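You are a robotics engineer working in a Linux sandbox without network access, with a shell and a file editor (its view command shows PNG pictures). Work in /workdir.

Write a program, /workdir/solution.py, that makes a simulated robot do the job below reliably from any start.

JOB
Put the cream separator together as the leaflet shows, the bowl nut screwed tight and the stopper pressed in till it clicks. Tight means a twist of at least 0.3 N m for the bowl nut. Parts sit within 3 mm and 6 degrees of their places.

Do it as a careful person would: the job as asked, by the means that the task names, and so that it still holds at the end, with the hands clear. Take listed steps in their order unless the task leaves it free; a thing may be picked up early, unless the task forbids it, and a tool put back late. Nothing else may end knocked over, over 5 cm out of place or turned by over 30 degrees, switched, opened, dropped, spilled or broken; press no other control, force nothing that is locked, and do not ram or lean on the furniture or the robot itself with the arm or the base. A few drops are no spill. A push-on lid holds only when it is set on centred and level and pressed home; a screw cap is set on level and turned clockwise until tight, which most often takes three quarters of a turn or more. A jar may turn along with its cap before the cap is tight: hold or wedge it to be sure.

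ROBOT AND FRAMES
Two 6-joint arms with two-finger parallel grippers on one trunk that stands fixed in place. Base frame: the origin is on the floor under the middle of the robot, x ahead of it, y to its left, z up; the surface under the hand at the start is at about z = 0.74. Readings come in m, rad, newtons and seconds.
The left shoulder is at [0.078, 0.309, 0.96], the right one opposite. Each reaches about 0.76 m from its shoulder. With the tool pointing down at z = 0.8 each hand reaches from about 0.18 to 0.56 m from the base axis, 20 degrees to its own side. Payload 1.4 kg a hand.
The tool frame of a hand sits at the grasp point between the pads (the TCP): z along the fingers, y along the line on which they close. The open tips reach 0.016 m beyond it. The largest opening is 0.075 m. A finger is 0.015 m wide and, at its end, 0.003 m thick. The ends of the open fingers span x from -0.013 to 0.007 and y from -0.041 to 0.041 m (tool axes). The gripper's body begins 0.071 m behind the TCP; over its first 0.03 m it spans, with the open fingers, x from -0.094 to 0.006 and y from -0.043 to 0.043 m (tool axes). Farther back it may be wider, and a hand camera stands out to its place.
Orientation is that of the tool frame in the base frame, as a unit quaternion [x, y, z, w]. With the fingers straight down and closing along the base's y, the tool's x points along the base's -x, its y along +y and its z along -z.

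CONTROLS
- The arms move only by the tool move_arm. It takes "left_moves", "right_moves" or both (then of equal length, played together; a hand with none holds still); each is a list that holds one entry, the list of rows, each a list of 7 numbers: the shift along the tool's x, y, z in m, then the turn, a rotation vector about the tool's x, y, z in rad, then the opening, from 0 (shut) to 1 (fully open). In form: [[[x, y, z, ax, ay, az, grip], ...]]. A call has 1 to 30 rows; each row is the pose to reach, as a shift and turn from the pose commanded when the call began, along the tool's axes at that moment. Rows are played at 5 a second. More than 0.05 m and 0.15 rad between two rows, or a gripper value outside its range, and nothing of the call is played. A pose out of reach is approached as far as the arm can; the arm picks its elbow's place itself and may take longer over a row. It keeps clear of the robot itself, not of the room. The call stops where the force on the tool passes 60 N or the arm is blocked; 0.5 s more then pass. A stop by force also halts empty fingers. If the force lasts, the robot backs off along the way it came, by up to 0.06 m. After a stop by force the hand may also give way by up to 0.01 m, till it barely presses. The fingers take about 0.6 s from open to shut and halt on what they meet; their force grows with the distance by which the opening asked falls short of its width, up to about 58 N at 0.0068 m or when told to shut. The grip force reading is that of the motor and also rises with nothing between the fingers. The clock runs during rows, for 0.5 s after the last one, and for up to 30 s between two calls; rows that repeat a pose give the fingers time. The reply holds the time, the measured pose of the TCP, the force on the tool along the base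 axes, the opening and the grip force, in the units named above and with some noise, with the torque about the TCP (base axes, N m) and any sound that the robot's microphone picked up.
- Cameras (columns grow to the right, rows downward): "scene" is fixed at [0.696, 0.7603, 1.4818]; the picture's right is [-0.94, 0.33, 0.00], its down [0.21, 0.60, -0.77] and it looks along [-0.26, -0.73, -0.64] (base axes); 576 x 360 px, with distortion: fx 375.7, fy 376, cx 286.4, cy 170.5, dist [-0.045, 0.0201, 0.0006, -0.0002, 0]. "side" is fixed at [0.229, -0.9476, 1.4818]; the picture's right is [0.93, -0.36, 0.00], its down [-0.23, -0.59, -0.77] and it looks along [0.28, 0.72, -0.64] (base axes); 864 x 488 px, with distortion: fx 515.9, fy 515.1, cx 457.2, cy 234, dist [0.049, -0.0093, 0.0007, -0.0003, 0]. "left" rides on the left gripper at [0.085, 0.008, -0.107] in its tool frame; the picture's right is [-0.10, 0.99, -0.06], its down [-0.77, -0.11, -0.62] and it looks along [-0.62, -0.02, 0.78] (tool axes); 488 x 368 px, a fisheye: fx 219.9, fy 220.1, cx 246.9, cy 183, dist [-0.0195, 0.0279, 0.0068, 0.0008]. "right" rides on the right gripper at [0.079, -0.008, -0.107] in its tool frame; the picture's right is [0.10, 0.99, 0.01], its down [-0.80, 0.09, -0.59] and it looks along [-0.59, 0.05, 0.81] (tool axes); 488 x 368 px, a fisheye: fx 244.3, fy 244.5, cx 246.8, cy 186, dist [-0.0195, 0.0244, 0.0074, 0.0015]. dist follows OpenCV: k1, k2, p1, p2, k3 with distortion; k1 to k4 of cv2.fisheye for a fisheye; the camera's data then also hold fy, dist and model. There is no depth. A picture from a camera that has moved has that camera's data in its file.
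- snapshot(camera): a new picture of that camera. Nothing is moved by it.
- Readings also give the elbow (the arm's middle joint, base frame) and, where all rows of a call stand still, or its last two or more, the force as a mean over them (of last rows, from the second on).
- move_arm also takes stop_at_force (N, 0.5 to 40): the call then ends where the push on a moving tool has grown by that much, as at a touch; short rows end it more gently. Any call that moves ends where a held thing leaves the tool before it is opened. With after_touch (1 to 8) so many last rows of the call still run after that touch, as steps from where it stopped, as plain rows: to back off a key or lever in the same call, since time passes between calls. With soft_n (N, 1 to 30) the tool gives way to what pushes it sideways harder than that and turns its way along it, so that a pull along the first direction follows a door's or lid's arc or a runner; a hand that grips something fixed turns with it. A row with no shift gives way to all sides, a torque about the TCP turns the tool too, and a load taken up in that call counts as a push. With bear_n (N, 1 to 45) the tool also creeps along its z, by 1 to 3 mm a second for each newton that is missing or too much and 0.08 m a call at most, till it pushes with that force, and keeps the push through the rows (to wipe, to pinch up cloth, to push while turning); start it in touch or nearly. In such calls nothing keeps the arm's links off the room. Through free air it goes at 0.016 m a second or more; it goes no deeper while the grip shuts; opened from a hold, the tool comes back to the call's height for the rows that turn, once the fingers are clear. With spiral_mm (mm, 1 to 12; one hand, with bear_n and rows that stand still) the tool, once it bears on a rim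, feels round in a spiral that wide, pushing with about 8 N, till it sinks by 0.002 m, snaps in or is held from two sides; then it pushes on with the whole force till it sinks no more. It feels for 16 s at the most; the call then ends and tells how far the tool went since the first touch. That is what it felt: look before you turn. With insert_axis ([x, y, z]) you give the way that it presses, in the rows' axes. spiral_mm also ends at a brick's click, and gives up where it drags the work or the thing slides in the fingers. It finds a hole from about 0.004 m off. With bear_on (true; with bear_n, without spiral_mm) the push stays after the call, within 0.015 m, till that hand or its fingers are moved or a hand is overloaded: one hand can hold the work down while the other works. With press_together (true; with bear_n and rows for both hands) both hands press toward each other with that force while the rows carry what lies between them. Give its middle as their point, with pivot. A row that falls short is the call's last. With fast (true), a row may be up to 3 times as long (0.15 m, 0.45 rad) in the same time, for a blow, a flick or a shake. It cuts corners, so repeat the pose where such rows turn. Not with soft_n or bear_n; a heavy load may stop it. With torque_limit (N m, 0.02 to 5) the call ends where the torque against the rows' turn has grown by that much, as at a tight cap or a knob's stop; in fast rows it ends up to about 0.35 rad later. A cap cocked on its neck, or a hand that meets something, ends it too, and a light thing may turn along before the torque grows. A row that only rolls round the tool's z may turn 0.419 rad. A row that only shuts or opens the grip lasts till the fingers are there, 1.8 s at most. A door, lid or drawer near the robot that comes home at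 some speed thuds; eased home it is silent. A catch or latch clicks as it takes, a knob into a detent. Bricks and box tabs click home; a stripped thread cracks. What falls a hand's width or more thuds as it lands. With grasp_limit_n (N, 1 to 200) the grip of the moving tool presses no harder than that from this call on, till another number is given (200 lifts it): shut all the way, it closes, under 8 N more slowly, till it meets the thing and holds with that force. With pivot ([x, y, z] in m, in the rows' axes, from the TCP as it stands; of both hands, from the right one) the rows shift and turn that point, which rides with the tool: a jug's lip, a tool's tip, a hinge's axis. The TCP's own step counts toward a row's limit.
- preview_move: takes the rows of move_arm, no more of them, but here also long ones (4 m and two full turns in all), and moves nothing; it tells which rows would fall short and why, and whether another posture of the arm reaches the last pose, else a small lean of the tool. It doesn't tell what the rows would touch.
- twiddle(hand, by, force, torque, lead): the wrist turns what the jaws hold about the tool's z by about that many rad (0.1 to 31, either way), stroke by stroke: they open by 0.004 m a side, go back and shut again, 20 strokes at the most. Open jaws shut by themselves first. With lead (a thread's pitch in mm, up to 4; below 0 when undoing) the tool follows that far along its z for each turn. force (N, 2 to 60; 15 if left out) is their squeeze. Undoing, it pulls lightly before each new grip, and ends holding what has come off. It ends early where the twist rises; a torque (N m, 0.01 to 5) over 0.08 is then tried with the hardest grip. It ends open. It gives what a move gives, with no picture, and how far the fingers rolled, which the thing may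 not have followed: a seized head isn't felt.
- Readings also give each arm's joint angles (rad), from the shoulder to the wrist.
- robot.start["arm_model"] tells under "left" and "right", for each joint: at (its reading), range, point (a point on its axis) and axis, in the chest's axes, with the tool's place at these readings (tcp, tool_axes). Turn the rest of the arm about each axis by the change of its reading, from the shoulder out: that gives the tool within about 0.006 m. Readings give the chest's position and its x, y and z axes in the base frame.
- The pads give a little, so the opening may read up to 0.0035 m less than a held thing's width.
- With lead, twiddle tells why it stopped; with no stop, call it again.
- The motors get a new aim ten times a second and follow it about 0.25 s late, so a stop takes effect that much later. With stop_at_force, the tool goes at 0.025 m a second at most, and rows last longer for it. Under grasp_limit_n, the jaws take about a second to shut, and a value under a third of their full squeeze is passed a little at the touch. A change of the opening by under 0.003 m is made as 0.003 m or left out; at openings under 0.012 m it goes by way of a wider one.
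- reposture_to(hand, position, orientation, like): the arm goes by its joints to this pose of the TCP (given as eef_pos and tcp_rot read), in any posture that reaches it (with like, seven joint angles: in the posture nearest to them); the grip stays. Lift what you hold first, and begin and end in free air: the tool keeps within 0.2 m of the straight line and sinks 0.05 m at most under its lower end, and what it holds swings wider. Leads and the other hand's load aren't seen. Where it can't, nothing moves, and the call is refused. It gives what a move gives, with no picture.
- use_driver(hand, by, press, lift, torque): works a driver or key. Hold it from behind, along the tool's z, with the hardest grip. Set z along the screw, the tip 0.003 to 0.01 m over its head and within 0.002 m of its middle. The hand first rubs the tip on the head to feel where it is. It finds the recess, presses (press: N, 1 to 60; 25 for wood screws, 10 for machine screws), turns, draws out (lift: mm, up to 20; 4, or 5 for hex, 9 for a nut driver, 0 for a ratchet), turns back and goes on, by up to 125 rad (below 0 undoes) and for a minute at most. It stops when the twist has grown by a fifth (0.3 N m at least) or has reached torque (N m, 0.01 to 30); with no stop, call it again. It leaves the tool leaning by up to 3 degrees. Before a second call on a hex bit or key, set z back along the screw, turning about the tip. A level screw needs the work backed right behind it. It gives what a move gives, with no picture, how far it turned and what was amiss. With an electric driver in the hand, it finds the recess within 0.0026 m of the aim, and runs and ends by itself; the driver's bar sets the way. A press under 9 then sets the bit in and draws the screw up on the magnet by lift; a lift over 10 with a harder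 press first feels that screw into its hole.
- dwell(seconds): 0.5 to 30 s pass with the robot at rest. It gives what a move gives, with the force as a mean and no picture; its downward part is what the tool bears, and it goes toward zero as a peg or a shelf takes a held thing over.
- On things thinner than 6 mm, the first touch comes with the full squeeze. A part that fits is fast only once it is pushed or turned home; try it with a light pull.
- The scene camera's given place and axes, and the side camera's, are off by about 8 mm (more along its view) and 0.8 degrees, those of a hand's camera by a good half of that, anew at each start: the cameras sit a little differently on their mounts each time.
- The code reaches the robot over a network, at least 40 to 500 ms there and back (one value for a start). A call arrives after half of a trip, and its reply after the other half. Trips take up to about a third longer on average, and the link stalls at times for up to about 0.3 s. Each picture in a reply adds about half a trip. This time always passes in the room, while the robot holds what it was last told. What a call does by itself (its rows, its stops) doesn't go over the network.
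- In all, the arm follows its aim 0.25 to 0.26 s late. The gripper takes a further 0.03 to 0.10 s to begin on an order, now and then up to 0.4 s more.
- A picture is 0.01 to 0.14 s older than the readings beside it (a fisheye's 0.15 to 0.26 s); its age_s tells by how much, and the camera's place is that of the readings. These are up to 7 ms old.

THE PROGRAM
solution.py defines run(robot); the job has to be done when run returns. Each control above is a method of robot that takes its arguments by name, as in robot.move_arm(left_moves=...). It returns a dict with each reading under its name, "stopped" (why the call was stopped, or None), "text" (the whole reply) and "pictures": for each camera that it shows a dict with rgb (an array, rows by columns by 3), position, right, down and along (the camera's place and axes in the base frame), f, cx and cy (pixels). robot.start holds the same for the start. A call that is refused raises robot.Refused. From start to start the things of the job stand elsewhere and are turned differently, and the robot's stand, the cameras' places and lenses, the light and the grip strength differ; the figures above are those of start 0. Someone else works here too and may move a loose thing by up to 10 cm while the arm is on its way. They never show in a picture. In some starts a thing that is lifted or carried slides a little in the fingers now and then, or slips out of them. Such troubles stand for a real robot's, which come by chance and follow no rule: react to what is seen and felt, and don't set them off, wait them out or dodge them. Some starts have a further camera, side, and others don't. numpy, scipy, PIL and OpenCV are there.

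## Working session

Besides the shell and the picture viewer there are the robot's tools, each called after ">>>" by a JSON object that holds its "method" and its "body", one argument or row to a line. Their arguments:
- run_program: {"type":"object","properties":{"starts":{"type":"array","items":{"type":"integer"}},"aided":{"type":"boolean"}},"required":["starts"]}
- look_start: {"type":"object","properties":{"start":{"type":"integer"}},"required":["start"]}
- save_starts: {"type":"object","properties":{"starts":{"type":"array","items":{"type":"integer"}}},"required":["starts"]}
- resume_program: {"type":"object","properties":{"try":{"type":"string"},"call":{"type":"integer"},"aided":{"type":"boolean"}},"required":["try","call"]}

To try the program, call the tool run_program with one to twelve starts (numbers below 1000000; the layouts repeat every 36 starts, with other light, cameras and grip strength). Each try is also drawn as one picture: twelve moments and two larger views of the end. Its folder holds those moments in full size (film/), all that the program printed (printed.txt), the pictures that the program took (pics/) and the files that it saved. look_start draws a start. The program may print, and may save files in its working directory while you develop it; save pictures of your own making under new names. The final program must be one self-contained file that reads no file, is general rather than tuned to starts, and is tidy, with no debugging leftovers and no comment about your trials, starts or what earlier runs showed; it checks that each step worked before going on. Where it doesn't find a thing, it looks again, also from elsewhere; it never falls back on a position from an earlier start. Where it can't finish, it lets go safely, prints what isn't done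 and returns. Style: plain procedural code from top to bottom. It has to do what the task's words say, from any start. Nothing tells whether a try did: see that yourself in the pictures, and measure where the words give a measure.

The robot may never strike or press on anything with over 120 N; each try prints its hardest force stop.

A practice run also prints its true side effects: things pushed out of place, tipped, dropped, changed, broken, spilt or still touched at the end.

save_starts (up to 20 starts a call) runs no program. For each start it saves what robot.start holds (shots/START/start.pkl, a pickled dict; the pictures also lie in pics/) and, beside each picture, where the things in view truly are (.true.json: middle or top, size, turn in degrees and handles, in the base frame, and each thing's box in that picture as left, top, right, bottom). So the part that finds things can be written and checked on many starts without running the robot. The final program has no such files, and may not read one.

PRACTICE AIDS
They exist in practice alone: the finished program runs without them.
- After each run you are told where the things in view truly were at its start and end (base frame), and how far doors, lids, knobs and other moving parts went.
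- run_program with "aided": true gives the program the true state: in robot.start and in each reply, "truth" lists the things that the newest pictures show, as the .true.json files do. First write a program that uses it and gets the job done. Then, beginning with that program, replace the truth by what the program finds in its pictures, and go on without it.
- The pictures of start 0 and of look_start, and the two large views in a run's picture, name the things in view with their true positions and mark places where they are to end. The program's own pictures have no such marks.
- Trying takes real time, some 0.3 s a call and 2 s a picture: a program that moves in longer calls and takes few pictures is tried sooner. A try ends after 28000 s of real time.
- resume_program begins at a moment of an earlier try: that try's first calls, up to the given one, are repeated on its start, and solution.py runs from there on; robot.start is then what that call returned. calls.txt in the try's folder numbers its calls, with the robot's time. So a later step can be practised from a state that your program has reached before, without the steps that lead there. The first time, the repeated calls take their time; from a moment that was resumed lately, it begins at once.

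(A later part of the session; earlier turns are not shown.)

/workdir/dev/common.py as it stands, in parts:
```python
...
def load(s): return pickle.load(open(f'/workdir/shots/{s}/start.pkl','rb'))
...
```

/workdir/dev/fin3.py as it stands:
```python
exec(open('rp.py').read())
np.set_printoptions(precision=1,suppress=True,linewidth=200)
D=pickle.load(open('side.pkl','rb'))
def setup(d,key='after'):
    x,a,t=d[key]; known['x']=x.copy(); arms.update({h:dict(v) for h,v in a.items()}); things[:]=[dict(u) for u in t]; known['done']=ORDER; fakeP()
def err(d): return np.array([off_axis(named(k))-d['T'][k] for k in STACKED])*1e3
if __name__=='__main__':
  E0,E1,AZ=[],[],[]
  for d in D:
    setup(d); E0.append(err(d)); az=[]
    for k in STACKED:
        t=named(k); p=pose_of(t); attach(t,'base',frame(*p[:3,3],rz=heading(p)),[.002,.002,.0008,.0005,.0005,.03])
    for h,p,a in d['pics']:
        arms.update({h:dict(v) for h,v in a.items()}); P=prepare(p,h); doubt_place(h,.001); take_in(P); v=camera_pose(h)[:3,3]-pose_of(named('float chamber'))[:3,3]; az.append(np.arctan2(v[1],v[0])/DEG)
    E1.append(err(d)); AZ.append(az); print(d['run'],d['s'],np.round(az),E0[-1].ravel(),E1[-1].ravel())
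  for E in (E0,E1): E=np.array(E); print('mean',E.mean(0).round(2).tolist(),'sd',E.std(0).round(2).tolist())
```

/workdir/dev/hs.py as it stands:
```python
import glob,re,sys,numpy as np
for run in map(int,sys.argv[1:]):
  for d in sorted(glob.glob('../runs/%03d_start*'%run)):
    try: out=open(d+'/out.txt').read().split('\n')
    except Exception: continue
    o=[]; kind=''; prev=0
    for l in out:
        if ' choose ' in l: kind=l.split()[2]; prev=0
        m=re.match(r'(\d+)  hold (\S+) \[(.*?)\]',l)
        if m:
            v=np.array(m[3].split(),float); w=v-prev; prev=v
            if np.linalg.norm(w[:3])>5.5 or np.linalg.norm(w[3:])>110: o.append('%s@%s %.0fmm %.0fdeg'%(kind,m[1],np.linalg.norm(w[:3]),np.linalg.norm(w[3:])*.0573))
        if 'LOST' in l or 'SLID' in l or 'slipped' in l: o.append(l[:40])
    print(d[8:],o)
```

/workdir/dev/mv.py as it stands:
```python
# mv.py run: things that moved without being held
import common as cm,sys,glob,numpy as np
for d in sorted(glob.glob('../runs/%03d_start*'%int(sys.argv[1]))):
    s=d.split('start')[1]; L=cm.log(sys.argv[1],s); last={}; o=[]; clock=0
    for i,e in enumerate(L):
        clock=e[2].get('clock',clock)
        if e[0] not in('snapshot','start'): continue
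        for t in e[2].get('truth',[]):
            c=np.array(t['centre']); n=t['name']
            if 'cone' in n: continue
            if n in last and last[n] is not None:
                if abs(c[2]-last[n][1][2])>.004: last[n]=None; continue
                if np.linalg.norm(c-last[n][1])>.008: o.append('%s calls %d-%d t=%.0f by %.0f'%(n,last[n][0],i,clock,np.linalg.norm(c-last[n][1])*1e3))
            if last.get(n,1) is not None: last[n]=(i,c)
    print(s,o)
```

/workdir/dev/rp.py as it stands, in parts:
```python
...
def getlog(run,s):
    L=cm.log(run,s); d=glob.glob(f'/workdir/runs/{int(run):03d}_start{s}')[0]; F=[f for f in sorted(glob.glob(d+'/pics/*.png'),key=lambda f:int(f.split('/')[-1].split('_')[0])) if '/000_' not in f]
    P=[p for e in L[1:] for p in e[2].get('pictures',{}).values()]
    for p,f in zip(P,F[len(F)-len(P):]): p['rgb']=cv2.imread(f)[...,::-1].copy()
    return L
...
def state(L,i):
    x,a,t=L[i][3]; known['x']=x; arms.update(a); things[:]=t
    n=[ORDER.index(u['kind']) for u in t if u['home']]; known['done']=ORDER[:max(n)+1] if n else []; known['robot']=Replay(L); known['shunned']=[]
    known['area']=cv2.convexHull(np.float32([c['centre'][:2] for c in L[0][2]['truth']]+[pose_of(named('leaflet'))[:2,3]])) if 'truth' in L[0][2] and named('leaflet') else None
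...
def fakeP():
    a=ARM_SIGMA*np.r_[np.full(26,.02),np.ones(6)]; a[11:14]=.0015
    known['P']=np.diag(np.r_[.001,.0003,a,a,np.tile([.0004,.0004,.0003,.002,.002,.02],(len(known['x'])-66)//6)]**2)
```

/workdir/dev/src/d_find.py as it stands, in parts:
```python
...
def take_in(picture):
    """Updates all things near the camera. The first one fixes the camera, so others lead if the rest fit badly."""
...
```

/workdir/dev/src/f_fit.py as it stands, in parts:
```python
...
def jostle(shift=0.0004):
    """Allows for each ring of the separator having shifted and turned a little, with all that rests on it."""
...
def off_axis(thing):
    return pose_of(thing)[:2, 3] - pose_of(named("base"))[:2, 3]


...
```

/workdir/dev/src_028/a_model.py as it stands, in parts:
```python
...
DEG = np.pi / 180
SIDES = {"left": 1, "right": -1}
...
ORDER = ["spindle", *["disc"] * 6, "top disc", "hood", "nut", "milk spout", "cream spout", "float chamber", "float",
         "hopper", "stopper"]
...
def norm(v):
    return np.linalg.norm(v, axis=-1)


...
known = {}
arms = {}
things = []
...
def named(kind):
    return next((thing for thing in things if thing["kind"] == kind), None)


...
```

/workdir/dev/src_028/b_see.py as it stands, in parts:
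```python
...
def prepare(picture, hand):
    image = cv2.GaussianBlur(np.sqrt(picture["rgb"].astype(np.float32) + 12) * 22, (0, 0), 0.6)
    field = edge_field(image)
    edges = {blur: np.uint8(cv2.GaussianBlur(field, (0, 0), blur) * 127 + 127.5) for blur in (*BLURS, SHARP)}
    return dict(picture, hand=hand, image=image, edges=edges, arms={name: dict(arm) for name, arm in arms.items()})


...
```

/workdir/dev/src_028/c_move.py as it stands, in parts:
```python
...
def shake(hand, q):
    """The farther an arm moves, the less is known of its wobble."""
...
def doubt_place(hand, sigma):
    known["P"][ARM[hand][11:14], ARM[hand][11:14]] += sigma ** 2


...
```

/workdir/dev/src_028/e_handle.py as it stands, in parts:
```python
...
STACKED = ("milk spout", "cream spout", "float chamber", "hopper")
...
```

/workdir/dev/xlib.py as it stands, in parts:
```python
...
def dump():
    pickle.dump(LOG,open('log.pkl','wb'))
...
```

>>> {"method": "run_program", "body": {
  "starts": [133,144,136,137,138,139,140,141],
  "aided": true
}}

```text
start 133: the program ran to its end; ended at 1369 s after 812 calls; force stops 0; side effects: none; picture: runs/029_start133/film.png
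truly, at the start (base frame, m): bowl spindle middle [0.447, -0.126, 0.767], turned 173.0 degrees; cone disc middle [0.323, 0.424, 0.767], turned -91.0 degrees; cone disc middle [0.321, 0.342, 0.767], turned -91.0 degrees; cone disc middle [0.32, 0.261, 0.767], turned -91.0 degrees; cone disc middle [0.318, 0.18, 0.767], turned -91.0 degrees; cone disc middle [0.408, 0.422, 0.767], turned -91.0 degrees; cone disc middle [0.407, 0.341, 0.767], turned -91.0 degrees; brass top disc middle [0.405, 0.259, 0.774], turned -91.0 degrees; bowl hood middle [0.579, -0.185, 0.759], turned -108.0 degrees; white milk spout middle [0.59, 0.374, 0.757], turned 75.0 degrees; yellow cream spout middle [0.328, -0.243, 0.747], turned 69.0 degrees; float chamber middle [0.522, 0.21, 0.755], turned 73.0 degrees; blue float middle [0.646, -0.079, 0.744], turned 106.0 degrees; milk hopper middle [0.633, -0.38, 0.773], turned 90.0 degrees; bowl nut middle [0.335, 0.104, 0.738], turned -102.0 degrees; black stopper middle [0.403, 0.178, 0.799], turned -91.0 degrees
truly, at the end (base frame, m): bowl spindle middle [0.477, 0.023, 0.866], turned 172.0 degrees; cone disc middle [0.478, 0.023, 0.853], turned -86.0 degrees; cone disc middle [0.478, 0.023, 0.856], turned -51.0 degrees; cone disc middle [0.478, 0.023, 0.859], turned 137.0 degrees; cone disc middle [0.478, 0.023, 0.862], turned -41.0 degrees; cone disc middle [0.478, 0.024, 0.847], turned -171.0 degrees; cone disc middle [0.478, 0.024, 0.85], turned -171.0 degrees; brass top disc middle [0.478, 0.023, 0.871], turned -128.0 degrees; white milk spout middle [0.467, 0.059, 0.856], turned 108.0 degrees; yellow cream spout middle [0.464, -0.01, 0.884], turned -113.0 degrees; float chamber middle [0.478, 0.024, 0.916], turned 73.0 degrees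; blue float middle [0.478, 0.025, 0.924], turned 117.0 degrees; milk hopper middle [0.477, 0.024, 0.975], turned 134.0 degrees; bowl nut middle [0.477, 0.023, 0.897], turned 116.0 degrees; black stopper middle [0.477, 0.024, 0.984], turned -72.0 degrees
The separator is put together.

start 144: the program ran to its end; ended at 1496 s after 879 calls; force stops 0; side effects: none; picture: runs/029_start144/film.png
truly, at the start (base frame, m): bowl spindle middle [0.589, -0.185, 0.776], turned 28.0 degrees; cone disc middle [0.422, 0.363, 0.776], turned -93.0 degrees; cone disc middle [0.418, 0.28, 0.776], turned -93.0 degrees; cone disc middle [0.413, 0.197, 0.776], turned -93.0 degrees; cone disc middle [0.409, 0.113, 0.776], turned -93.0 degrees; cone disc middle [0.509, 0.358, 0.776], turned -93.0 degrees; cone disc middle [0.505, 0.275, 0.776], turned -93.0 degrees; brass top disc middle [0.5, 0.192, 0.783], turned -93.0 degrees; bowl hood middle [0.387, -0.158, 0.768], turned 151.0 degrees; white milk spout middle [0.383, -0.506, 0.765], turned -102.0 degrees; yellow cream spout middle [0.676, 0.283, 0.756], turned 155.0 degrees; float chamber middle [0.656, 0.104, 0.764], turned -96.0 degrees; blue float middle [0.38, -0.253, 0.753], turned 158.0 degrees; milk hopper middle [0.622, -0.436, 0.782], turned 134.0 degrees; bowl nut middle [0.357, -0.359, 0.747], turned 138.0 degrees; black stopper middle [0.496, 0.109, 0.808], turned -93.0 degrees
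truly, at the end (base frame, m): bowl spindle middle [0.564, -0.045, 0.877], turned 79.0 degrees; cone disc middle [0.564, -0.045, 0.863], turned -91.0 degrees; cone disc middle [0.564, -0.046, 0.866], turned -76.0 degrees; cone disc middle [0.564, -0.046, 0.87], turned -128.0 degrees; cone disc middle [0.564, -0.046, 0.873], turned -114.0 degrees; cone disc middle [0.564, -0.044, 0.857], turned -91.0 degrees; cone disc middle [0.565, -0.045, 0.86], turned -87.0 degrees; brass top disc middle [0.564, -0.046, 0.883], turned -112.0 degrees; bowl hood middle [0.564, -0.045, 0.875], turned -166.0 degrees; white milk spout middle [0.55, -0.011, 0.867], turned 110.0 degrees; yellow cream spout middle [0.544, -0.079, 0.895], turned -117.0 degrees; float chamber middle [0.563, -0.045, 0.928], turned -101.0 degrees; blue float middle [0.564, -0.045, 0.937], turned -125.0 degrees; milk hopper middle [0.564, -0.045, 0.988], turned -178.0 degrees; bowl nut middle [0.564, -0.045, 0.909], turned -155.0 degrees; black stopper middle [0.564, -0.045, 0.998], turned -100.0 degrees
The separator is put together.

start 136: the program ran to its end; ended at 1457 s after 809 calls; force stops 0; side effects: none; picture: runs/029_start136/film.png
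truly, at the start (base frame, m): bowl spindle middle [0.437, -0.215, 0.769], turned -88.0 degrees; cone disc middle [0.254, 0.409, 0.77], turned -85.0 degrees; cone disc middle [0.261, 0.332, 0.77], turned -85.0 degrees; cone disc middle [0.268, 0.255, 0.77], turned -85.0 degrees; cone disc middle [0.275, 0.177, 0.77], turned -85.0 degrees; cone disc middle [0.335, 0.417, 0.77], turned -85.0 degrees; cone disc middle [0.342, 0.339, 0.77], turned -85.0 degrees; brass top disc middle [0.349, 0.262, 0.776], turned -85.0 degrees; bowl hood middle [0.553, 0.012, 0.762], turned 10.0 degrees; white milk spout middle [0.472, 0.472, 0.76], turned 121.0 degrees; yellow cream spout middle [0.481, -0.382, 0.751], turned 107.0 degrees; float chamber middle [0.552, 0.234, 0.759], turned -178.0 degrees; blue float middle [0.369, -0.115, 0.748], turned -43.0 degrees; milk hopper middle [0.676, -0.186, 0.776], turned -178.0 degrees; bowl nut middle [0.318, -0.158, 0.742], turned -53.0 degrees; black stopper middle [0.357, 0.185, 0.8], turned -85.0 degrees
truly, at the end (base frame, m): bowl spindle middle [0.45, 0.034, 0.864], turned -91.0 degrees; cone disc middle [0.45, 0.034, 0.86], turned -45.0 degrees; cone disc middle [0.45, 0.034, 0.857], turned -64.0 degrees; cone disc middle [0.45, 0.034, 0.854], turned -124.0 degrees; cone disc middle [0.45, 0.033, 0.851], turned 2.0 degrees; cone disc middle [0.45, 0.033, 0.848], turned -178.0 degrees; cone disc middle [0.45, 0.033, 0.845], turned -74.0 degrees; brass top disc middle [0.45, 0.034, 0.869], turned -117.0 degrees; white milk spout middle [0.435, 0.065, 0.855], turned 115.0 degrees; yellow cream spout middle [0.439, -0.001, 0.881], turned -106.0 degrees; float chamber middle [0.45, 0.034, 0.912], turned 160.0 degrees; blue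 float middle [0.45, 0.034, 0.92], turned -60.0 degrees; milk hopper middle [0.45, 0.034, 0.968], turned -144.0 degrees; bowl nut middle [0.45, 0.034, 0.893], turned 7.0 degrees; black stopper middle [0.45, 0.034, 0.976], turned -41.0 degrees
The separator is put together.

start 137: the program ran to its end; ended at 1605 s after 885 calls; force stops 0; side effects: none; picture: runs/029_start137/film.png
truly, at the start (base frame, m): bowl spindle middle [0.413, -0.184, 0.767], turned 112.0 degrees; cone disc middle [0.36, 0.351, 0.768], turned -90.0 degrees; cone disc middle [0.36, 0.265, 0.768], turned -90.0 degrees; cone disc middle [0.36, 0.179, 0.768], turned -90.0 degrees; cone disc middle [0.36, 0.094, 0.768], turned -90.0 degrees; cone disc middle [0.45, 0.351, 0.768], turned -90.0 degrees; cone disc middle [0.45, 0.265, 0.768], turned -90.0 degrees; brass top disc middle [0.45, 0.18, 0.775], turned -90.0 degrees; bowl hood middle [0.725, -0.245, 0.759], turned 19.0 degrees; white milk spout middle [0.595, 0.292, 0.757], turned 157.0 degrees; yellow cream spout middle [0.406, -0.395, 0.747], turned 65.0 degrees; float chamber middle [0.608, 0.107, 0.755], turned 19.0 degrees; blue float middle [0.544, -0.188, 0.744], turned -170.0 degrees; milk hopper middle [0.711, -0.461, 0.774], turned -59.0 degrees; bowl nut middle [0.651, -0.029, 0.737], turned -62.0 degrees; black stopper middle [0.45, 0.094, 0.801], turned -90.0 degrees
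truly, at the end (base frame, m): bowl spindle middle [0.525, -0.052, 0.872], turned 172.0 degrees; cone disc middle [0.526, -0.052, 0.857], turned -75.0 degrees; cone disc middle [0.525, -0.053, 0.861], turned 155.0 degrees; cone disc middle [0.525, -0.052, 0.864], turned 169.0 degrees; cone disc middle [0.525, -0.052, 0.867], turned -146.0 degrees; cone disc middle [0.526, -0.052, 0.851], turned -109.0 degrees; cone disc middle [0.526, -0.052, 0.854], turned -49.0 degrees; brass top disc middle [0.525, -0.052, 0.877], turned -147.0 degrees; bowl hood middle [0.525, -0.052, 0.869], turned 30.0 degrees; white milk spout middle [0.513, -0.016, 0.861], turned 111.0 degrees; yellow cream spout middle [0.513, -0.09, 0.89], turned -112.0 degrees; float chamber middle [0.527, -0.053, 0.924], turned 3.0 degrees; milk hopper middle [0.527, -0.052, 0.986], turned -1.0 degrees; bowl nut middle [0.525, -0.052, 0.904], turned 147.0 degrees; black stopper middle [0.527, -0.052, 0.996], turned -76.0 degrees
A step failed: the fingers do not get down round the nut.
The separator is put together.

start 138: the program ran to its end; ended at 1540 s after 863 calls; force stops 0; side effects: none; picture: runs/029_start138/film.png
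truly, at the start (base frame, m): bowl spindle middle [0.399, 0.037, 0.775], turned -113.0 degrees; cone disc middle [0.312, 0.454, 0.776], turned -86.0 degrees; cone disc middle [0.317, 0.378, 0.776], turned -86.0 degrees; cone disc middle [0.322, 0.301, 0.776], turned -86.0 degrees; cone disc middle [0.327, 0.225, 0.776], turned -86.0 degrees; cone disc middle [0.393, 0.459, 0.776], turned -86.0 degrees; cone disc middle [0.397, 0.383, 0.776], turned -86.0 degrees; brass top disc middle [0.402, 0.306, 0.782], turned -86.0 degrees; bowl hood middle [0.537, -0.048, 0.768], turned 19.0 degrees; white milk spout middle [0.381, -0.35, 0.765], turned -85.0 degrees; yellow cream spout middle [0.56, 0.493, 0.757], turned -63.0 degrees; float chamber middle [0.524, 0.233, 0.765], turned -75.0 degrees; blue float middle [0.319, -0.053, 0.754], turned 87.0 degrees; milk hopper middle [0.594, -0.26, 0.781], turned 100.0 degrees; bowl nut middle [0.353, 0.094, 0.748], turned -31.0 degrees; black stopper middle [0.407, 0.23, 0.805], turned -86.0 degrees
truly, at the end (base frame, m): bowl spindle middle [0.497, 0.075, 0.869], turned -94.0 degrees; cone disc middle [0.496, 0.075, 0.865], turned -99.0 degrees; cone disc middle [0.497, 0.075, 0.862], turned -44.0 degrees; cone disc middle [0.497, 0.075, 0.859], turned 140.0 degrees; cone disc middle [0.496, 0.075, 0.856], turned 177.0 degrees; cone disc middle [0.497, 0.075, 0.853], turned -141.0 degrees; cone disc middle [0.497, 0.075, 0.85], turned -164.0 degrees; brass top disc middle [0.496, 0.075, 0.874], turned -122.0 degrees; bowl hood middle [0.497, 0.074, 0.867], turned 22.0 degrees; white milk spout middle [0.484, 0.108, 0.859], turned 113.0 degrees; yellow cream spout middle [0.487, 0.043, 0.885], turned -109.0 degrees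; float chamber middle [0.498, 0.075, 0.916], turned -90.0 degrees; blue float middle [0.498, 0.076, 0.924], turned 110.0 degrees; milk hopper middle [0.497, 0.074, 0.971], turned 138.0 degrees; bowl nut middle [0.497, 0.075, 0.898], turned -68.0 degrees; black stopper middle [0.497, 0.074, 0.98], turned -63.0 degrees
The separator is put together.

start 139: the program ran to its end; ended at 1594 s after 863 calls; force stops 0; side effects: none; picture: runs/029_start139/film.png
truly, at the start (base frame, m): bowl spindle middle [0.37, -0.258, 0.765], turned 173.0 degrees; cone disc middle [0.368, 0.236, 0.766], turned -96.0 degrees; cone disc middle [0.36, 0.16, 0.766], turned -96.0 degrees; cone disc middle [0.352, 0.085, 0.766], turned -96.0 degrees; cone disc middle [0.345, 0.009, 0.766], turned -96.0 degrees; cone disc middle [0.447, 0.228, 0.766], turned -96.0 degrees; cone disc middle [0.44, 0.152, 0.766], turned -96.0 degrees; brass top disc middle [0.432, 0.076, 0.772], turned -96.0 degrees; bowl hood middle [0.636, -0.269, 0.758], turned -44.0 degrees; white milk spout middle [0.268, -0.537, 0.756], turned 158.0 degrees; yellow cream spout middle [0.649, 0.318, 0.747], turned 42.0 degrees; float chamber middle [0.565, -0.04, 0.755], turned 63.0 degrees; blue float middle [0.383, -0.105, 0.744], turned -22.0 degrees; milk hopper middle [0.49, -0.577, 0.771], turned 115.0 degrees; bowl nut middle [0.403, -0.378, 0.738], turned -26.0 degrees; black stopper middle [0.424, 0.001, 0.795], turned -96.0 degrees
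truly, at the end (base frame, m): bowl spindle middle [0.488, -0.167, 0.858], turned 166.0 degrees; cone disc middle [0.488, -0.168, 0.848], turned -141.0 degrees; cone disc middle [0.488, -0.168, 0.851], turned -141.0 degrees; cone disc middle [0.487, -0.168, 0.854], turned -83.0 degrees; cone disc middle [0.487, -0.168, 0.842], turned -135.0 degrees; brass top disc middle [0.487, -0.168, 0.863], turned -133.0 degrees; bowl hood middle [0.487, -0.168, 0.856], turned -36.0 degrees; white milk spout middle [0.481, -0.134, 0.849], turned 103.0 degrees; yellow cream spout middle [0.475, -0.199, 0.874], turned -113.0 degrees; float chamber middle [0.488, -0.165, 0.905], turned 63.0 degrees; blue float middle [0.488, -0.166, 0.912], turned -80.0 degrees; milk hopper middle [0.488, -0.166, 0.959], turned 172.0 degrees; bowl nut middle [0.488, -0.167, 0.887], turned 94.0 degrees; black stopper middle [0.488, -0.166, 0.968], turned -115.0 degrees
The separator is put together.

start 140: the program ran to its end; ended at 1690 s after 792 calls; force stops 0; side effects: none; picture: runs/029_start140/film.png
truly, at the start (base frame, m): bowl spindle middle [0.661, -0.052, 0.763], turned 160.0 degrees; cone disc middle [0.263, 0.324, 0.763], turned -85.0 degrees; cone disc middle [0.27, 0.25, 0.763], turned -85.0 degrees; cone disc middle [0.276, 0.176, 0.763], turned -85.0 degrees; cone disc middle [0.283, 0.102, 0.763], turned -85.0 degrees; cone disc middle [0.341, 0.331, 0.763], turned -85.0 degrees; cone disc middle [0.347, 0.257, 0.763], turned -85.0 degrees; brass top disc middle [0.354, 0.183, 0.769], turned -85.0 degrees; bowl hood middle [0.416, -0.181, 0.756], turned 74.0 degrees; white milk spout middle [0.417, -0.425, 0.753], turned -138.0 degrees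; yellow cream spout middle [0.506, 0.373, 0.745], turned 154.0 degrees; float chamber middle [0.496, 0.139, 0.752], turned -109.0 degrees; blue float middle [0.586, -0.109, 0.742], turned -158.0 degrees; milk hopper middle [0.643, -0.36, 0.769], turned -178.0 degrees; bowl nut middle [0.324, -0.116, 0.737], turned 135.0 degrees; black stopper middle [0.36, 0.109, 0.792], turned -85.0 degrees
truly, at the end (base frame, m): bowl spindle middle [0.455, -0.047, 0.853], turned 178.0 degrees; cone disc middle [0.455, -0.048, 0.849], turned -33.0 degrees; cone disc middle [0.455, -0.048, 0.846], turned -129.0 degrees; cone disc middle [0.455, -0.048, 0.844], turned -122.0 degrees; cone disc middle [0.455, -0.048, 0.841], turned 155.0 degrees; cone disc middle [0.455, -0.048, 0.838], turned 126.0 degrees; cone disc middle [0.455, -0.048, 0.835], turned 162.0 degrees; brass top disc middle [0.455, -0.047, 0.858], turned -52.0 degrees; bowl hood middle [0.455, -0.047, 0.851], turned -82.0 degrees; white milk spout middle [0.44, -0.015, 0.844], turned 117.0 degrees; yellow cream spout middle [0.447, -0.077, 0.869], turned -107.0 degrees; float chamber middle [0.456, -0.045, 0.899], turned -130.0 degrees; blue float middle [0.455, -0.045, 0.906], turned -147.0 degrees; milk hopper middle [0.455, -0.046, 0.952], turned -132.0 degrees; bowl nut middle [0.455, -0.047, 0.881], turned 58.0 degrees; black stopper middle [0.455, -0.046, 0.961], turned -43.0 degrees
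The separator is put together.

start 141: the program ran to its end; ended at 1407 s after 799 calls; force stops 0; side effects: none; picture: runs/029_start141/film.png
truly, at the start (base frame, m): bowl spindle middle [0.47, -0.148, 0.764], turned 156.0 degrees; cone disc middle [0.248, 0.374, 0.764], turned -83.0 degrees; cone disc middle [0.257, 0.298, 0.764], turned -83.0 degrees; cone disc middle [0.266, 0.221, 0.764], turned -83.0 degrees; cone disc middle [0.276, 0.144, 0.764], turned -83.0 degrees; cone disc middle [0.328, 0.384, 0.764], turned -83.0 degrees; cone disc middle [0.338, 0.307, 0.764], turned -83.0 degrees; brass top disc middle [0.347, 0.231, 0.771], turned -83.0 degrees; bowl hood middle [0.335, -0.168, 0.757], turned -111.0 degrees; white milk spout middle [0.494, 0.363, 0.754], turned -179.0 degrees; yellow cream spout middle [0.394, -0.415, 0.746], turned 144.0 degrees; float chamber middle [0.662, -0.059, 0.753], turned -63.0 degrees; blue float middle [0.347, -0.056, 0.743], turned 91.0 degrees; milk hopper middle [0.595, -0.304, 0.77], turned 176.0 degrees; bowl nut middle [0.265, 0.021, 0.737], turned 136.0 degrees; black stopper middle [0.356, 0.154, 0.794], turned -83.0 degrees
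truly, at the end (base frame, m): cone disc middle [0.454, 0.005, 0.854], turned -31.0 degrees; cone disc middle [0.454, 0.005, 0.851], turned 13.0 degrees; cone disc middle [0.454, 0.005, 0.848], turned -113.0 degrees; cone disc middle [0.454, 0.005, 0.845], turned 8.0 degrees; cone disc middle [0.454, 0.005, 0.843], turned -64.0 degrees; cone disc middle [0.454, 0.006, 0.84], turned 172.0 degrees; brass top disc middle [0.455, 0.005, 0.863], turned -24.0 degrees; bowl hood middle [0.454, 0.005, 0.856], turned -75.0 degrees; white milk spout middle [0.439, 0.037, 0.849], turned 119.0 degrees; yellow cream spout middle [0.446, -0.029, 0.875], turned -103.0 degrees; float chamber middle [0.454, 0.006, 0.906], turned -68.0 degrees; blue float middle [0.454, 0.006, 0.913], turned 90.0 degrees; milk hopper middle [0.454, 0.006, 0.961], turned -149.0 degrees; bowl nut middle [0.454, 0.005, 0.887], turned -84.0 degrees; black stopper middle [0.454, 0.006, 0.97], turned -40.0 degrees
The separator is put together.
```

```bash
cd /workdir/dev; for d in ../runs/029_start*; do echo == $d; grep "BESIDE\|TROUBLE\|WIGGLE\|INSPE\|LOST\|twists" $d/out.txt | awk '{printf "%s; ", substr($0,1,44)}' | sed 's/BESIDE //g; s/ spout//g'; echo; grep " pipe " $d/out.txt | awk '{printf "%.0f/%.2f ", $3,$4}'; echo; done; python fin.py 29; python mv.py 29; python hs.py 29
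```

```text
== ../runs/029_start133
484   twists [0.15, 0.3, 0.35, 0.4, 0.51, 0.; 566 INJECT milk -34.59543015513; 566 milk -33 0.4938763155596507; 584 milk 34 0.4135543825622567 ; 631 cream 4 0.4978485146008447 ; 767 INJECT cream -6.17561617355; 767 cream -6 0.2856729821238548; 790 cream 4 0.261913287236527 r; 
1/0.80 -37/0.70 -34/1.23 -1/0.80 0/0.78 0/0.86 -0/0.77 -1/0.83 -0/0.81 0/0.84 0/0.79 1/0.81 0/0.71 1/0.87 -0/0.69 0/0.86 -0/0.75 
== ../runs/029_start136
462   twists [0.34, 0.48, 0.58, 0.56] 55.2; 534 WIGGLE 0; 547 INJECT milk -36.03834983940; 547 milk -34 0.4967229975851969; 567 milk 34 0.4964715033273381 ; 731 INJECT milk -17.42372483249; 731 milk -16 0.2072676199196205; 757 milk 17 0.2366000195743699 ; 
0/0.76 -38/0.74 -39/1.15 0/0.76 -0/0.81 0/0.77 1/0.77 1/0.75 0/0.80 -0/0.70 -0/0.76 -15/0.80 -10/0.83 -0/0.72 -0/0.75 -0/0.68 -0/0.75 
== ../runs/029_start137
264 WIGGLE 0; 270 WIGGLE 0.002; 346 TROUBLE the fingers do not get down roun; 510   twists [0.26, 0.33, 0.5, 0.66, 0.54, 0; 589 INJECT milk -59.96118215233; 589 milk -34 0.4444734857200755; 601 milk -27 0.4017939435410784; 618 milk 34 0.01583919403500347; 632 milk 34 0.20089410219535 le; 804 INJECT cream -16.9290535812; 804 cream -20 0.273022686544668; 828 cream 14 0.2565821305311255; 
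0/0.73 -70/0.45 -62/1.23 -0/0.60 0/1.01 0/0.73 -0/0.79 0/0.78 -0/0.76 0/0.76 0/0.79 0/0.76 -1/0.68 2/0.83 -15/0.82 1/0.73 0/0.72 0/0.76 0/0.71 
== ../runs/029_start138
469   twists [0.25, 0.29, 0.38, 0.42, 0.47, ; 550 INJECT milk -64.31303124400; 550 milk -34 0.4982713857673840; 561 milk -29 0.4702630885831830; 581 milk 34 0.30777169141702176; 595 milk 34 0.4784756223251268 ; 758 INJECT cream -13.4841126155; 758 cream -15 0.311594281500085; 785 cream 12 0.311084278414391 ; 841 cream 4 0.31021378760449553; 
0/0.78 -70/0.62 -82/1.28 -1/0.74 -1/1.26 0/0.76 -0/0.75 0/0.75 0/0.79 0/0.77 0/0.79 0/0.70 0/0.72 -1/0.79 -18/0.60 -0/0.74 1/0.72 -1/0.74 0/0.72 -0/0.75 1/0.72 
== ../runs/029_start139
122 WIGGLE 0; 128 WIGGLE 0.002; 194 WIGGLE 0; 347 WIGGLE 0; 353 WIGGLE 0.002; 459   twists [0.2, 0.33, 0.39, 0.47, 0.57, 0; 564 INJECT milk -61.16028847154; 564 milk -34 0.4720990700203871; 576 milk -25 0.4419485982515116; 594 milk 34 0.3383577461157731 ; 615 milk 33 0.43157095018161157; 792 INJECT cream 13.40229494588; 792 cream 11 0.2144614950296761; 816 cream -12 0.224487325107009; 839 cream -5 0.2246570689227816; 
0/0.77 -64/0.68 -58/1.43 0/0.82 -1/1.05 2/0.82 0/0.78 1/0.85 0/0.76 0/0.81 0/0.77 -1/0.86 0/0.70 -5/0.80 0/0.66 -1/0.83 0/0.68 -1/0.88 -0/0.66 
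== ../runs/029_start140
442   twists [0.25, 0.39, 0.47, 0.52, 0.56, ; 520 INJECT cream -56.3251866346; 520 cream -34 0.498838098880000; 532 cream -21 0.496704240857324; 549 cream 34 0.4975745445305058; 568 cream 22 0.4997541600032648; 744 INJECT cream -17.8214094775; 744 cream -18 0.252818092001791; 768 cream 16 0.1812814332663146; 
0/0.77 -0/0.73 -56/1.30 1/0.67 -0/0.91 1/0.72 0/0.81 1/0.71 0/0.80 1/0.73 0/0.77 1/0.71 0/0.71 0/0.65 -20/0.64 0/0.68 0/0.73 
== ../runs/029_start141
469   twists [0.19, 0.29, 0.35, 0.44, 0.46, ; 543 INJECT cream 41.10831219527; 543 cream 34 0.4999699854326678; 554 cream 7 0.4994071321547502 ; 572 cream -34 0.392749723735850; 587 cream -8 0.4975342028706807; 757 INJECT milk 6.7363275942069; 757 milk 5 0.24836627178649026 ; 780 milk -5 0.17327933097509582; 
1/0.55 0/0.57 43/0.66 1/0.54 -0/0.76 0/0.57 0/0.80 1/0.55 0/0.77 1/0.58 -0/0.77 -1/0.61 0/0.68 1/0.55 -0/0.61 -1/0.61 0/0.66 
== ../runs/029_start144
486   twists [0.2, 0.34, 0.47, 0.51, 0.54, 0; 602 INJECT milk 63.679293186252; 602 milk 34 0.39308398070498735; 614 milk 32 0.4723729962876719 ; 632 milk -34 0.4565141899881712; 649 milk -25 0.4703491107660647; 816 INJECT cream -6.50053287305; 816 cream -6 0.2558290625049684; 
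0/0.82 60/1.49 61/0.68 0/1.01 -0/0.78 -0/0.72 0/0.79 1/0.76 0/0.81 0/0.76 0/0.77 -0/0.74 0/0.66 -0/0.76 0/0.63 -0/0.76 0/0.60 
29 133 cham  0.3, 0.8 (-0.6, 0.5) blue  0.3, 1.8 (-0.3, 1.2) hopp -0.7, 0.8 (-1.0, 1.2) stop -0.7, 0.8 (-0.4, 0.4) spouts -1 -2 max 1.8
29 136 cham  0.0, 0.2 (-0.8, 0.3) blue  0.0, 0.2 (-0.4, 0.3) hopp  0.0, 0.2 ( 0.4,-0.1) stop  0.0, 0.2 ( 0.1, 0.0) spouts 0 -1 max 0.2
29 137 cham  1.7,-0.9 ( 0.8, 0.1) blue  2.7,-0.9 ( 0.6, 0.5) hopp  1.7, 0.1 ( 0.9, 1.1) stop  1.7, 0.1 ( 0.3, 0.9) spouts 1 -2 max 2.8
29 138 cham  1.3, 0.1 ( 0.7,-0.3) blue  1.3, 1.1 ( 0.1,-0.3) hopp  0.3,-0.9 (-0.2,-0.3) stop  0.3,-0.9 ( 0.7,-1.6) spouts -1 -3 max 1.7
29 139 cham  0.5, 2.7 (-0.2, 1.6) blue  0.5, 1.7 (-0.6, 1.2) hopp  0.5, 1.7 (-0.4, 1.1) stop  0.5, 1.7 (-0.4, 0.5) spouts -1 3 max 2.7
29 140 cham  1.0, 2.6 ( 0.2, 1.3) blue -0.0, 2.6 (-0.4, 1.2) hopp -0.0, 1.6 (-0.6, 1.1) stop -0.0, 1.6 (-0.6, 1.5) spouts 2 -2 max 2.8
29 141 cham -0.1, 0.9 (-0.8, 1.0) blue -0.1, 0.9 (-1.1, 0.2) hopp -0.1, 0.9 (-1.2, 0.2) stop -0.1, 0.9 ( 0.5, 0.8) spouts 2 0 max 0.9
29 144 cham -1.1, 0.3 (-1.5, 0.3) blue -0.1, 0.3 (-0.9, 0.7) hopp -0.1, 0.3 (-0.7, 1.0) stop -0.1, 0.3 (-0.7, 1.1) spouts 3 -4 max 1.1
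rms err [[0.74, 0.72], [1.07, 0.95], [0.68, 0.64], [0.71, 0.65]]
133 []
136 []
137 ['float chamber calls 341-345 t=593 by 8']
138 []
139 []
140 []
141 []
144 []
029_start133 []
029_start136 []
029_start137 []
029_start138 []
029_start139 []
029_start140 []
029_start141 []
029_start144 []
```

```bash
cd /workdir/dev; python fin.py 28; cat fin.py; cat fin5.py
```

```text
28 130 cham  1.6, 1.0 ( 0.9,-0.0) blue  0.6,-1.0 ( 0.0,-0.3) hopp  0.6,-0.0 (-0.3,-0.1) stop  0.6,-0.0 (-0.9, 0.3) spouts 2 1 max 1.9
28 134 cham  0.1, 0.0 (-0.1,-0.3) blue  0.1, 0.0 (-0.5,-0.1) hopp  1.1, 1.0 ( 0.3, 0.4) stop  1.1, 1.0 ( 0.3,-0.3) spouts 1 1 max 1.5
28 135 cham -0.5,-0.1 (-0.8, 0.9) blue -0.5, 0.9 (-0.9, 1.2) hopp  0.5, 0.9 (-0.2, 1.4) stop  0.5, 0.9 (-0.2, 0.7) spouts 0 -1 max 1.0
28 144 cham  0.1,-0.3 ( 0.2,-0.7) blue  1.1, 0.7 ( 0.1,-0.1) hopp  0.1,-0.3 (-0.0, 0.2) stop  0.1,-0.3 (-0.1, 0.3) spouts -85 0 max 1.3
28 162 cham -0.9, 1.7 (-0.5, 0.3) blue -0.9, 1.7 (-0.6, 0.9) hopp  0.1, 1.7 ( 0.1, 0.8) stop  0.1, 1.7 (-0.9, 1.2) spouts 2 1 max 1.9
28 163 cham  1.2, 0.9 ( 0.9, 0.4) blue  3.2, 1.9 ( 0.3,-0.3) hopp  0.2,-0.1 (-0.0,-0.8) stop  0.2,-0.1 (-2.4, 0.8) spouts 2 -3 max 3.7
28 164 cham  0.0, 0.9 ( 0.1, 0.2) blue -1.0,-0.1 ( 0.2,-0.4) hopp  0.0,-1.1 ( 0.3,-0.9) stop  0.0,-1.1 (-0.2,-1.4) spouts 0 1 max 1.1
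rms err [[0.35, 0.84], [1.31, 0.98], [0.55, 0.57], [1.27, 0.68]]
# fin.py runs: true and estimated final offsets of the stack from the axis
exec(open('rp.py').read())
E=[]
for run in map(int,sys.argv[1:]):
  for d in sorted(glob.glob('../runs/%03d_start*'%run)):
    s=d.split('start')[1]
    try: L=cm.log(run,s)
    except Exception: continue
    state(L,len(L)-1); k=known['x'][0]; last={}; cones=[]
    if len(known['done'])<16: continue
    for i,e in enumerate(L):
        if e[0]!='snapshot': continue
        for t in e[2].get('truth',[]):
            c=np.array(t['centre'][:2])-('spout' in t['name'])*.0366*k*np.array([np.cos(t['yaw']*DEG),np.sin(t['yaw']*DEG)]); last[t['name']]=c,t['yaw']
            if i>len(L)-150 and any(w in t['name'] for w in('spindle','nut','cone','hood','brass')): cones.append(c)
    ax=np.mean(cones,0); yaw=[t['yaw'] for t in L[0][2]['truth'] if 'cone' in t['name']][0]+90; o=[]
    for w,kind in (('chamber','float chamber'),('blue','float'),('hopper','hopper'),('stopper','stopper')):
        v=[v[0] for m,v in last.items() if w in m][0]; o.append('%s %4.1f,%4.1f (%4.1f,%4.1f)'%(w[:4],*(v-ax)*1e3,*off_axis(named(kind))*1e3)); E.append(np.r_[v-ax,off_axis(named(kind))]*1e3)
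    print(run,s,*o,'spouts',*[round((v[1]-yaw-a+180)%360-180) for w,a in(('white',110),('yellow',-110)) for m,v in last.items() if w in m],'max %.1f'%max(norm(e[:2]) for e in E[-4:]))
E=np.array(E).reshape(-1,4,4); print('rms err',np.sqrt(((E[...,:2]-E[...,2:])**2).mean(0)).round(2).tolist())
from fin3 import *
SHAPES['collar']=shape(solid([(0,61),(46.6, 61), (47, 76), (55, 86.7),(55, 103.2),(0,103.2)]))
R=[]
for d in D:
    for h,p,a in d['pics']:
        setup(d); arms.update({h:dict(v) for h,v in a.items()}); P=prepare(p,h); doubt_place(h,.001); take_in(P)
        v=unit((camera_pose(h)[:3,3]-pose_of(named('float chamber'))[:3,3])[:2]); n=np.array([-v[1],v[0]]); known['P']*=1e-4; row=[]; B=pose_of(named('base'))
        for k in ('base','collar',*STACKED):
            t=named('base' if k=='collar' else k); keep=dict(t); t['kind']=k
            known['P'][t['at'],t['at']]=np.array([.0015,.0015,.001,.0005,.0005,.02])**2
            if k=='collar':
                things.append(dict(keep)); sc=screens_for; globals()['screens_for']; 
                import fin3; old=fin3.screens_for; fin3.screens_for=lambda th:bodies(u for u in things if u['kind'] not in('base','collar'))+arm_blocks('left')+arm_blocks('right')
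            m=measure(P,t)
            if m: q=(scaled(pose_of(t),size_of(t))@twist(m['change'][:6]))[:2,3]-B[:2,3]-d['T'].get(k,0)
            row.append([q@n,q@v] if m else [np.nan]*2)
            if k=='collar': things.pop(); fin3.screens_for=old
            t['kind']=keep['kind']
        R.append(np.array(row).T*1e3); print(d['s'],h[0],R[-1].ravel())
R=np.array(R); np.set_printoptions(precision=2)
for j in (0,1):
  for ref in (0,1,2): x=R[:,j]-R[:,j,ref:ref+1]; print('lateral depth'.split()[j],ref,np.nanmean(x[::2],0),np.nanmean(x[1::2],0),np.nanstd(x,0))
```

```bash
cd /workdir/dev; cat > fin6.py <<'E'
exec(open('rp.py').read())
import copy,os
def say(*a): pass
if not os.path.exists('fin6.pkl'):
  D=[]
  for run in (26,27,28,29):
    for d in sorted(glob.glob('../runs/%03d_start*'%run)):
      s=d.split('start')[1]; L=cm.log(run,s); state(L,len(L)-1)
      if len(known['done'])<16 or (run,s)==(28,'144'): continue
      L=getlog(run,s); k=known['x'][0]; last={}; cones=[]
      for i,e in enumerate(L):
        if e[0]!='snapshot': continue
        for t in e[2].get('truth',[]):
            c=np.array(t['centre'][:2])-('spout' in t['name'])*.0366*k*np.array([np.cos(t['yaw']*DEG),np.sin(t['yaw']*DEG)]); last[t['name']]=c
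            if i>len(L)-150 and any(w in t['name'] for w in('spindle','nut','cone','hood','brass')): cones.append(c)
      ax=np.mean(cones,0); T={kind:[v for m,v in last.items() if w in m][0]-ax for w,kind in (('white','milk spout'),('yellow','cream spout'),('chamber','float chamber'),('blue','float'),('hopper','hopper'))}
      I=[i for i,e in enumerate(L) if e[0]=='snapshot'][-4:]
      D.append(dict(s=(run,s),T=T,st=L[I[0]][3],end=L[-1][3],pics=[(L[i][1]['camera'],L[i][2]['pictures'][L[i][1]['camera']],L[i][3][1]) for i in I]))
  pickle.dump(D,open('fin6.pkl','wb'))
D=pickle.load(open('fin6.pkl','rb'))
def setup(st):
    x,a,t=copy.deepcopy(st); known['x']=x; arms.update(a); things[:]=t; known['done']=ORDER; fakeP()
def report(name,E):
    E=np.array(E)*1e3; r=E[...,:2]-E[...,2:]; print(name,'bias',r.mean(0).round(2).tolist(),'rms',np.sqrt((r**2).mean(0)).round(2).tolist(),'max',norm(r).max(0).round(1),flush=True)
def row(d): return [np.r_[d['T'][k],off_axis(named(k))] for k in STACKED]
def replay(d,j):
    setup(d['st']); jostle(j)
    for h,p,a in d['pics']:
        for g in SIDES: shake(g,a[g]['q'])
        arms.update({g:dict(v) for g,v in a.items()}); doubt_place(h,.0015); take_in(prepare(p,h))
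    return row(d)
if __name__=='__main__':
    E=[]
    for d in D: setup(d['end']); E.append(row(d))
    report('logged',E)
    for j in (0,.0005,.001): report(j,[replay(d,j) for d in D])
E
python fin6.py
```

```text
logged bias [[0.56, 0.01], [0.13, 0.14], [0.41, 0.36], [0.48, 0.14]] rms [[0.73, 0.56], [0.61, 0.58], [0.62, 0.92], [0.74, 0.75]] max [1.6 1.9 2.4 1.8]
0 bias [[0.62, -0.02], [0.24, 0.09], [0.61, 0.34], [0.49, -0.02]] rms [[0.81, 0.74], [0.77, 0.81], [0.98, 1.23], [0.91, 1.09]] max [2.8 3.9 3.6 2.5]
0.0005 bias [[0.56, -0.06], [0.1, 0.01], [0.46, 0.25], [0.41, -0.06]] rms [[0.75, 0.64], [0.61, 0.68], [0.73, 1.02], [0.77, 0.9]] max [1.9 2.4 2.8 2. ]
0.001 bias [[0.5, -0.13], [0.01, -0.06], [0.37, 0.12], [0.34, -0.13]] rms [[0.73, 0.67], [0.56, 0.63], [0.66, 0.98], [0.74, 0.9]] max [1.7 1.4 2.5 2.2]
```

```bash
cd /workdir/dev; cat > fin7.py <<'E'
from fin6 import *
np.set_printoptions(precision=1,suppress=True,linewidth=200)
for d in D:
    setup(d['end']); r=np.array(row(d))*1e3
    print(*d['s'],'T',norm(r[:,:2]),'%.1f'%(norm(d['T']['float'])*1e3),'E',norm(r[:,2:]),'err x',(r[:,0]-r[:,2]),'y',(r[:,1]-r[:,3]))
E
python fin7.py; for d in ../runs/029*; do grep " axis" $d/out.txt | tail -3 | grep "\] \[.*\] \[.*\] \[" | tr '\n' '|'; grep -c "best hold" $d/out.txt; done
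```

```text
26 112 T [1.4 2.9 3.  2.5] 2.5 E [1.5 1.5 1.6 0.7] err x [0.7 1.3 0.4 0.6] y [0.8 0.9 2.2 1.7]
26 120 T [2.3 0.8 0.9 0.9] 2.3 E [1.  0.5 0.4 0.6] err x [1.2 0.3 0.3 0.8] y [ 0.6 -0.   0.7  0.5]
26 121 T [0.7 1.  1.4 1.4] 0.4 E [1.1 0.9 0.8 0.4] err x [1.1 0.3 0.6 1. ] y [-0.4 -0.2 -0.  -0.3]
26 122 T [1.2 0.6 1.  2. ] 1.1 E [1.1 0.7 0.5 1.4] err x [ 0.5 -0.6  0.   0.4] y [-0.5  0.  -0.5 -0.8]
26 123 T [1.5 2.  2.4 2.9] 2.4 E [0.8 2.3 1.7 1.9] err x [0.6 0.9 0.9 1.6] y [-0.8  0.9 -0.5 -0.4]
26 124 T [1.  0.3 0.9 0.9] 1.1 E [0.7 0.5 0.5 1.1] err x [-0.   0.1 -0.5  0.2] y [-0.3 -0.4  0.2 -0. ]
26 125 T [0.5 0.2 0.5 1.5] 0.5 E [0.3 0.3 0.5 0.7] err x [-0.3 -0.1 -0.5 -1. ] y [0.1 0.  0.4 0.4]
26 126 T [0.8 2.3 2.1 2.5] 0.7 E [0.6 2.2 0.8 1.5] err x [-0.1  0.1  1.  -0.3] y [-0.8 -0.2 -0.9 -1. ]
27 130 T [1.5 3.7 4.8 2.7] 5.2 E [0.8 3.1 2.9 1. ] err x [0.5 0.4 1.  0.9] y [0.6 0.4 2.2 1.4]
27 131 T [1.  1.2 1.3 0.1] 1.3 E [1.7 1.6 1.3 1.1] err x [-0.2 -0.1 -0.1  0.7] y [0.9 0.4 0.  0.9]
28 130 T [1.9 0.5 1.9 0.6] 1.2 E [0.9 0.5 0.9 0.4] err x [0.9 0.2 0.7 0.9] y [ 0.6 -0.1  1.   0.1]
28 134 T [0.8 1.2 0.1 1.5] 0.1 E [0.6 0.6 0.3 0.5] err x [ 1.3 -0.6  0.2  0.8] y [0.2 0.4 0.3 0.6]
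28 135 T [1.9 2.  0.5 1. ] 1.0 E [1.6 1.1 1.2 1.4] err x [ 0.1 -0.5  0.3  0.7] y [-0.5 -1.  -1.  -0.5]
28 162 T [2.1 0.7 1.9 1.7] 1.9 E [1.4 0.2 0.6 0.9] err x [ 0.8 -0.  -0.4 -0. ] y [0.2 0.8 1.4 0.9]
28 163 T [1.2 2.9 1.5 0.2] 3.7 E [1.  2.6 1.  0.8] err x [0.2 0.3 0.3 0.2] y [0.1 0.2 0.5 0.7]
28 164 T [1.  1.4 0.9 1.1] 1.0 E [1.3 1.8 0.2 1. ] err x [ 0.3 -0.7 -0.1 -0.3] y [-0.6 -0.1  0.7 -0.2]
29 133 T [0.9 1.4 0.9 1.1] 1.8 E [0.4 1.  0.7 1.5] err x [0.5 0.2 0.9 0.3] y [ 0.2  0.4  0.3 -0.4]
29 136 T [1.  1.4 0.2 0.2] 0.2 E [1.  1.5 0.9 0.4] err x [ 0.7  0.3  0.8 -0.4] y [-0.3 -0.6 -0.1  0.3]
29 137 T [1.8 2.8 1.9 1.7] 2.8 E [1.3 2.2 0.8 1.5] err x [0.5 0.3 0.9 0.8] y [-0.8 -1.  -1.  -1. ]
29 138 T [1.3 2.2 1.3 0.9] 1.7 E [1.1 2.7 0.8 0.3] err x [ 0.7 -0.7  0.6  0.5] y [-0.2  0.2  0.4 -0.6]
29 139 T [1.3 1.3 2.7 1.8] 1.8 E [0.8 0.3 1.6 1.2] err x [0.6 0.9 0.7 0.9] y [0.2 0.4 1.1 0.6]
29 140 T [2.3 3.7 2.8 1.6] 2.6 E [1.  1.8 1.3 1.3] err x [0.5 1.2 0.8 0.6] y [1.3 1.4 1.3 0.5]
29 141 T [2.3 0.3 0.9 0.9] 0.9 E [1.  1.  1.3 1.2] err x [ 1.6 -1.   0.7  1.1] y [ 0.1 -0.4 -0.1  0.7]
29 144 T [1.8 2.9 1.1 0.3] 0.3 E [2.1 3.5 1.6 1.2] err x [0.8 0.6 0.4 0.6] y [-0.5  0.5 -0.  -0.7]
721 axis [0.8 0. ] [0.7 0.6] [0.5 0. ] [-0.6 -0.8]|811 axis [0.4 0.1] [0.7 0.7] [-0.6  0.5] [-1.   1.2]|1
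687 axis [0.4 0.8] [-0.1  1.4] [0.5 0.9] [0.9 1.2]|779 axis [-0.4 -0.2] [-1.   0.3] [-0.4  0.7] [-0.7  1.5]|808 axis [-0.7 -0.7] [-1.5 -0.1] [-0.8  0.3] [ 0.4 -0.1]|2
755 axis [ 1.4 -0.6] [2.4 0.2] [2.6 0.5] [2.3 0.7]|851 axis [1.4 0.2] [ 2.7 -0.4] [2.8 0.9] [2.8 0.9]|884 axis [1.3 0.3] [ 2.1 -0.6] [0.8 0.1] [0.9 1.1]|2
712 axis [0.9 0.4] [1.5 0.6] [ 1.6 -0.5] [-0.2 -0.3]|807 axis [0.5 0.9] [2.5 0.9] [ 1.8 -0.4] [ 0.3 -0.2]|862 axis [0.3 1. ] [2.4 1.1] [ 0.7 -0.3] [-0.2 -0.3]|2
745 axis [ 1.  -0.8] [ 0.8 -0.1] [0.2 1.1] [0.5 0.8]|862 axis [ 0.7 -0.4] [0.2 0.3] [-0.2  1.6] [-0.4  1.1]|1
695 axis [-0.6 -0.9] [-0.4 -0.3] [-0.2 -1.1] [0.2 0.2]|791 axis [-0.1  1. ] [0.7 1.7] [0.2 1.3] [-0.6  1.1]|1
703 axis [1.4 0.1] [2.1 1.9] [1.4 2.3] [1.7 1.5]|798 axis [0.4 1. ] [0.8 0.6] [-0.8  1. ] [-1.2  0.2]|1
773 axis [-1.5 -1.3] [-2.9 -1. ] [-3.2 -0.5] [-2.6 -0.2]|838 axis [-2.1 -1.2] [-3.6 -1.1] [-4.  -0.2] [-4.5 -0.2]|878 axis [-1.9 -0.8] [-3.5 -0.4] [-1.5  0.3] [-0.7  1. ]|2
```

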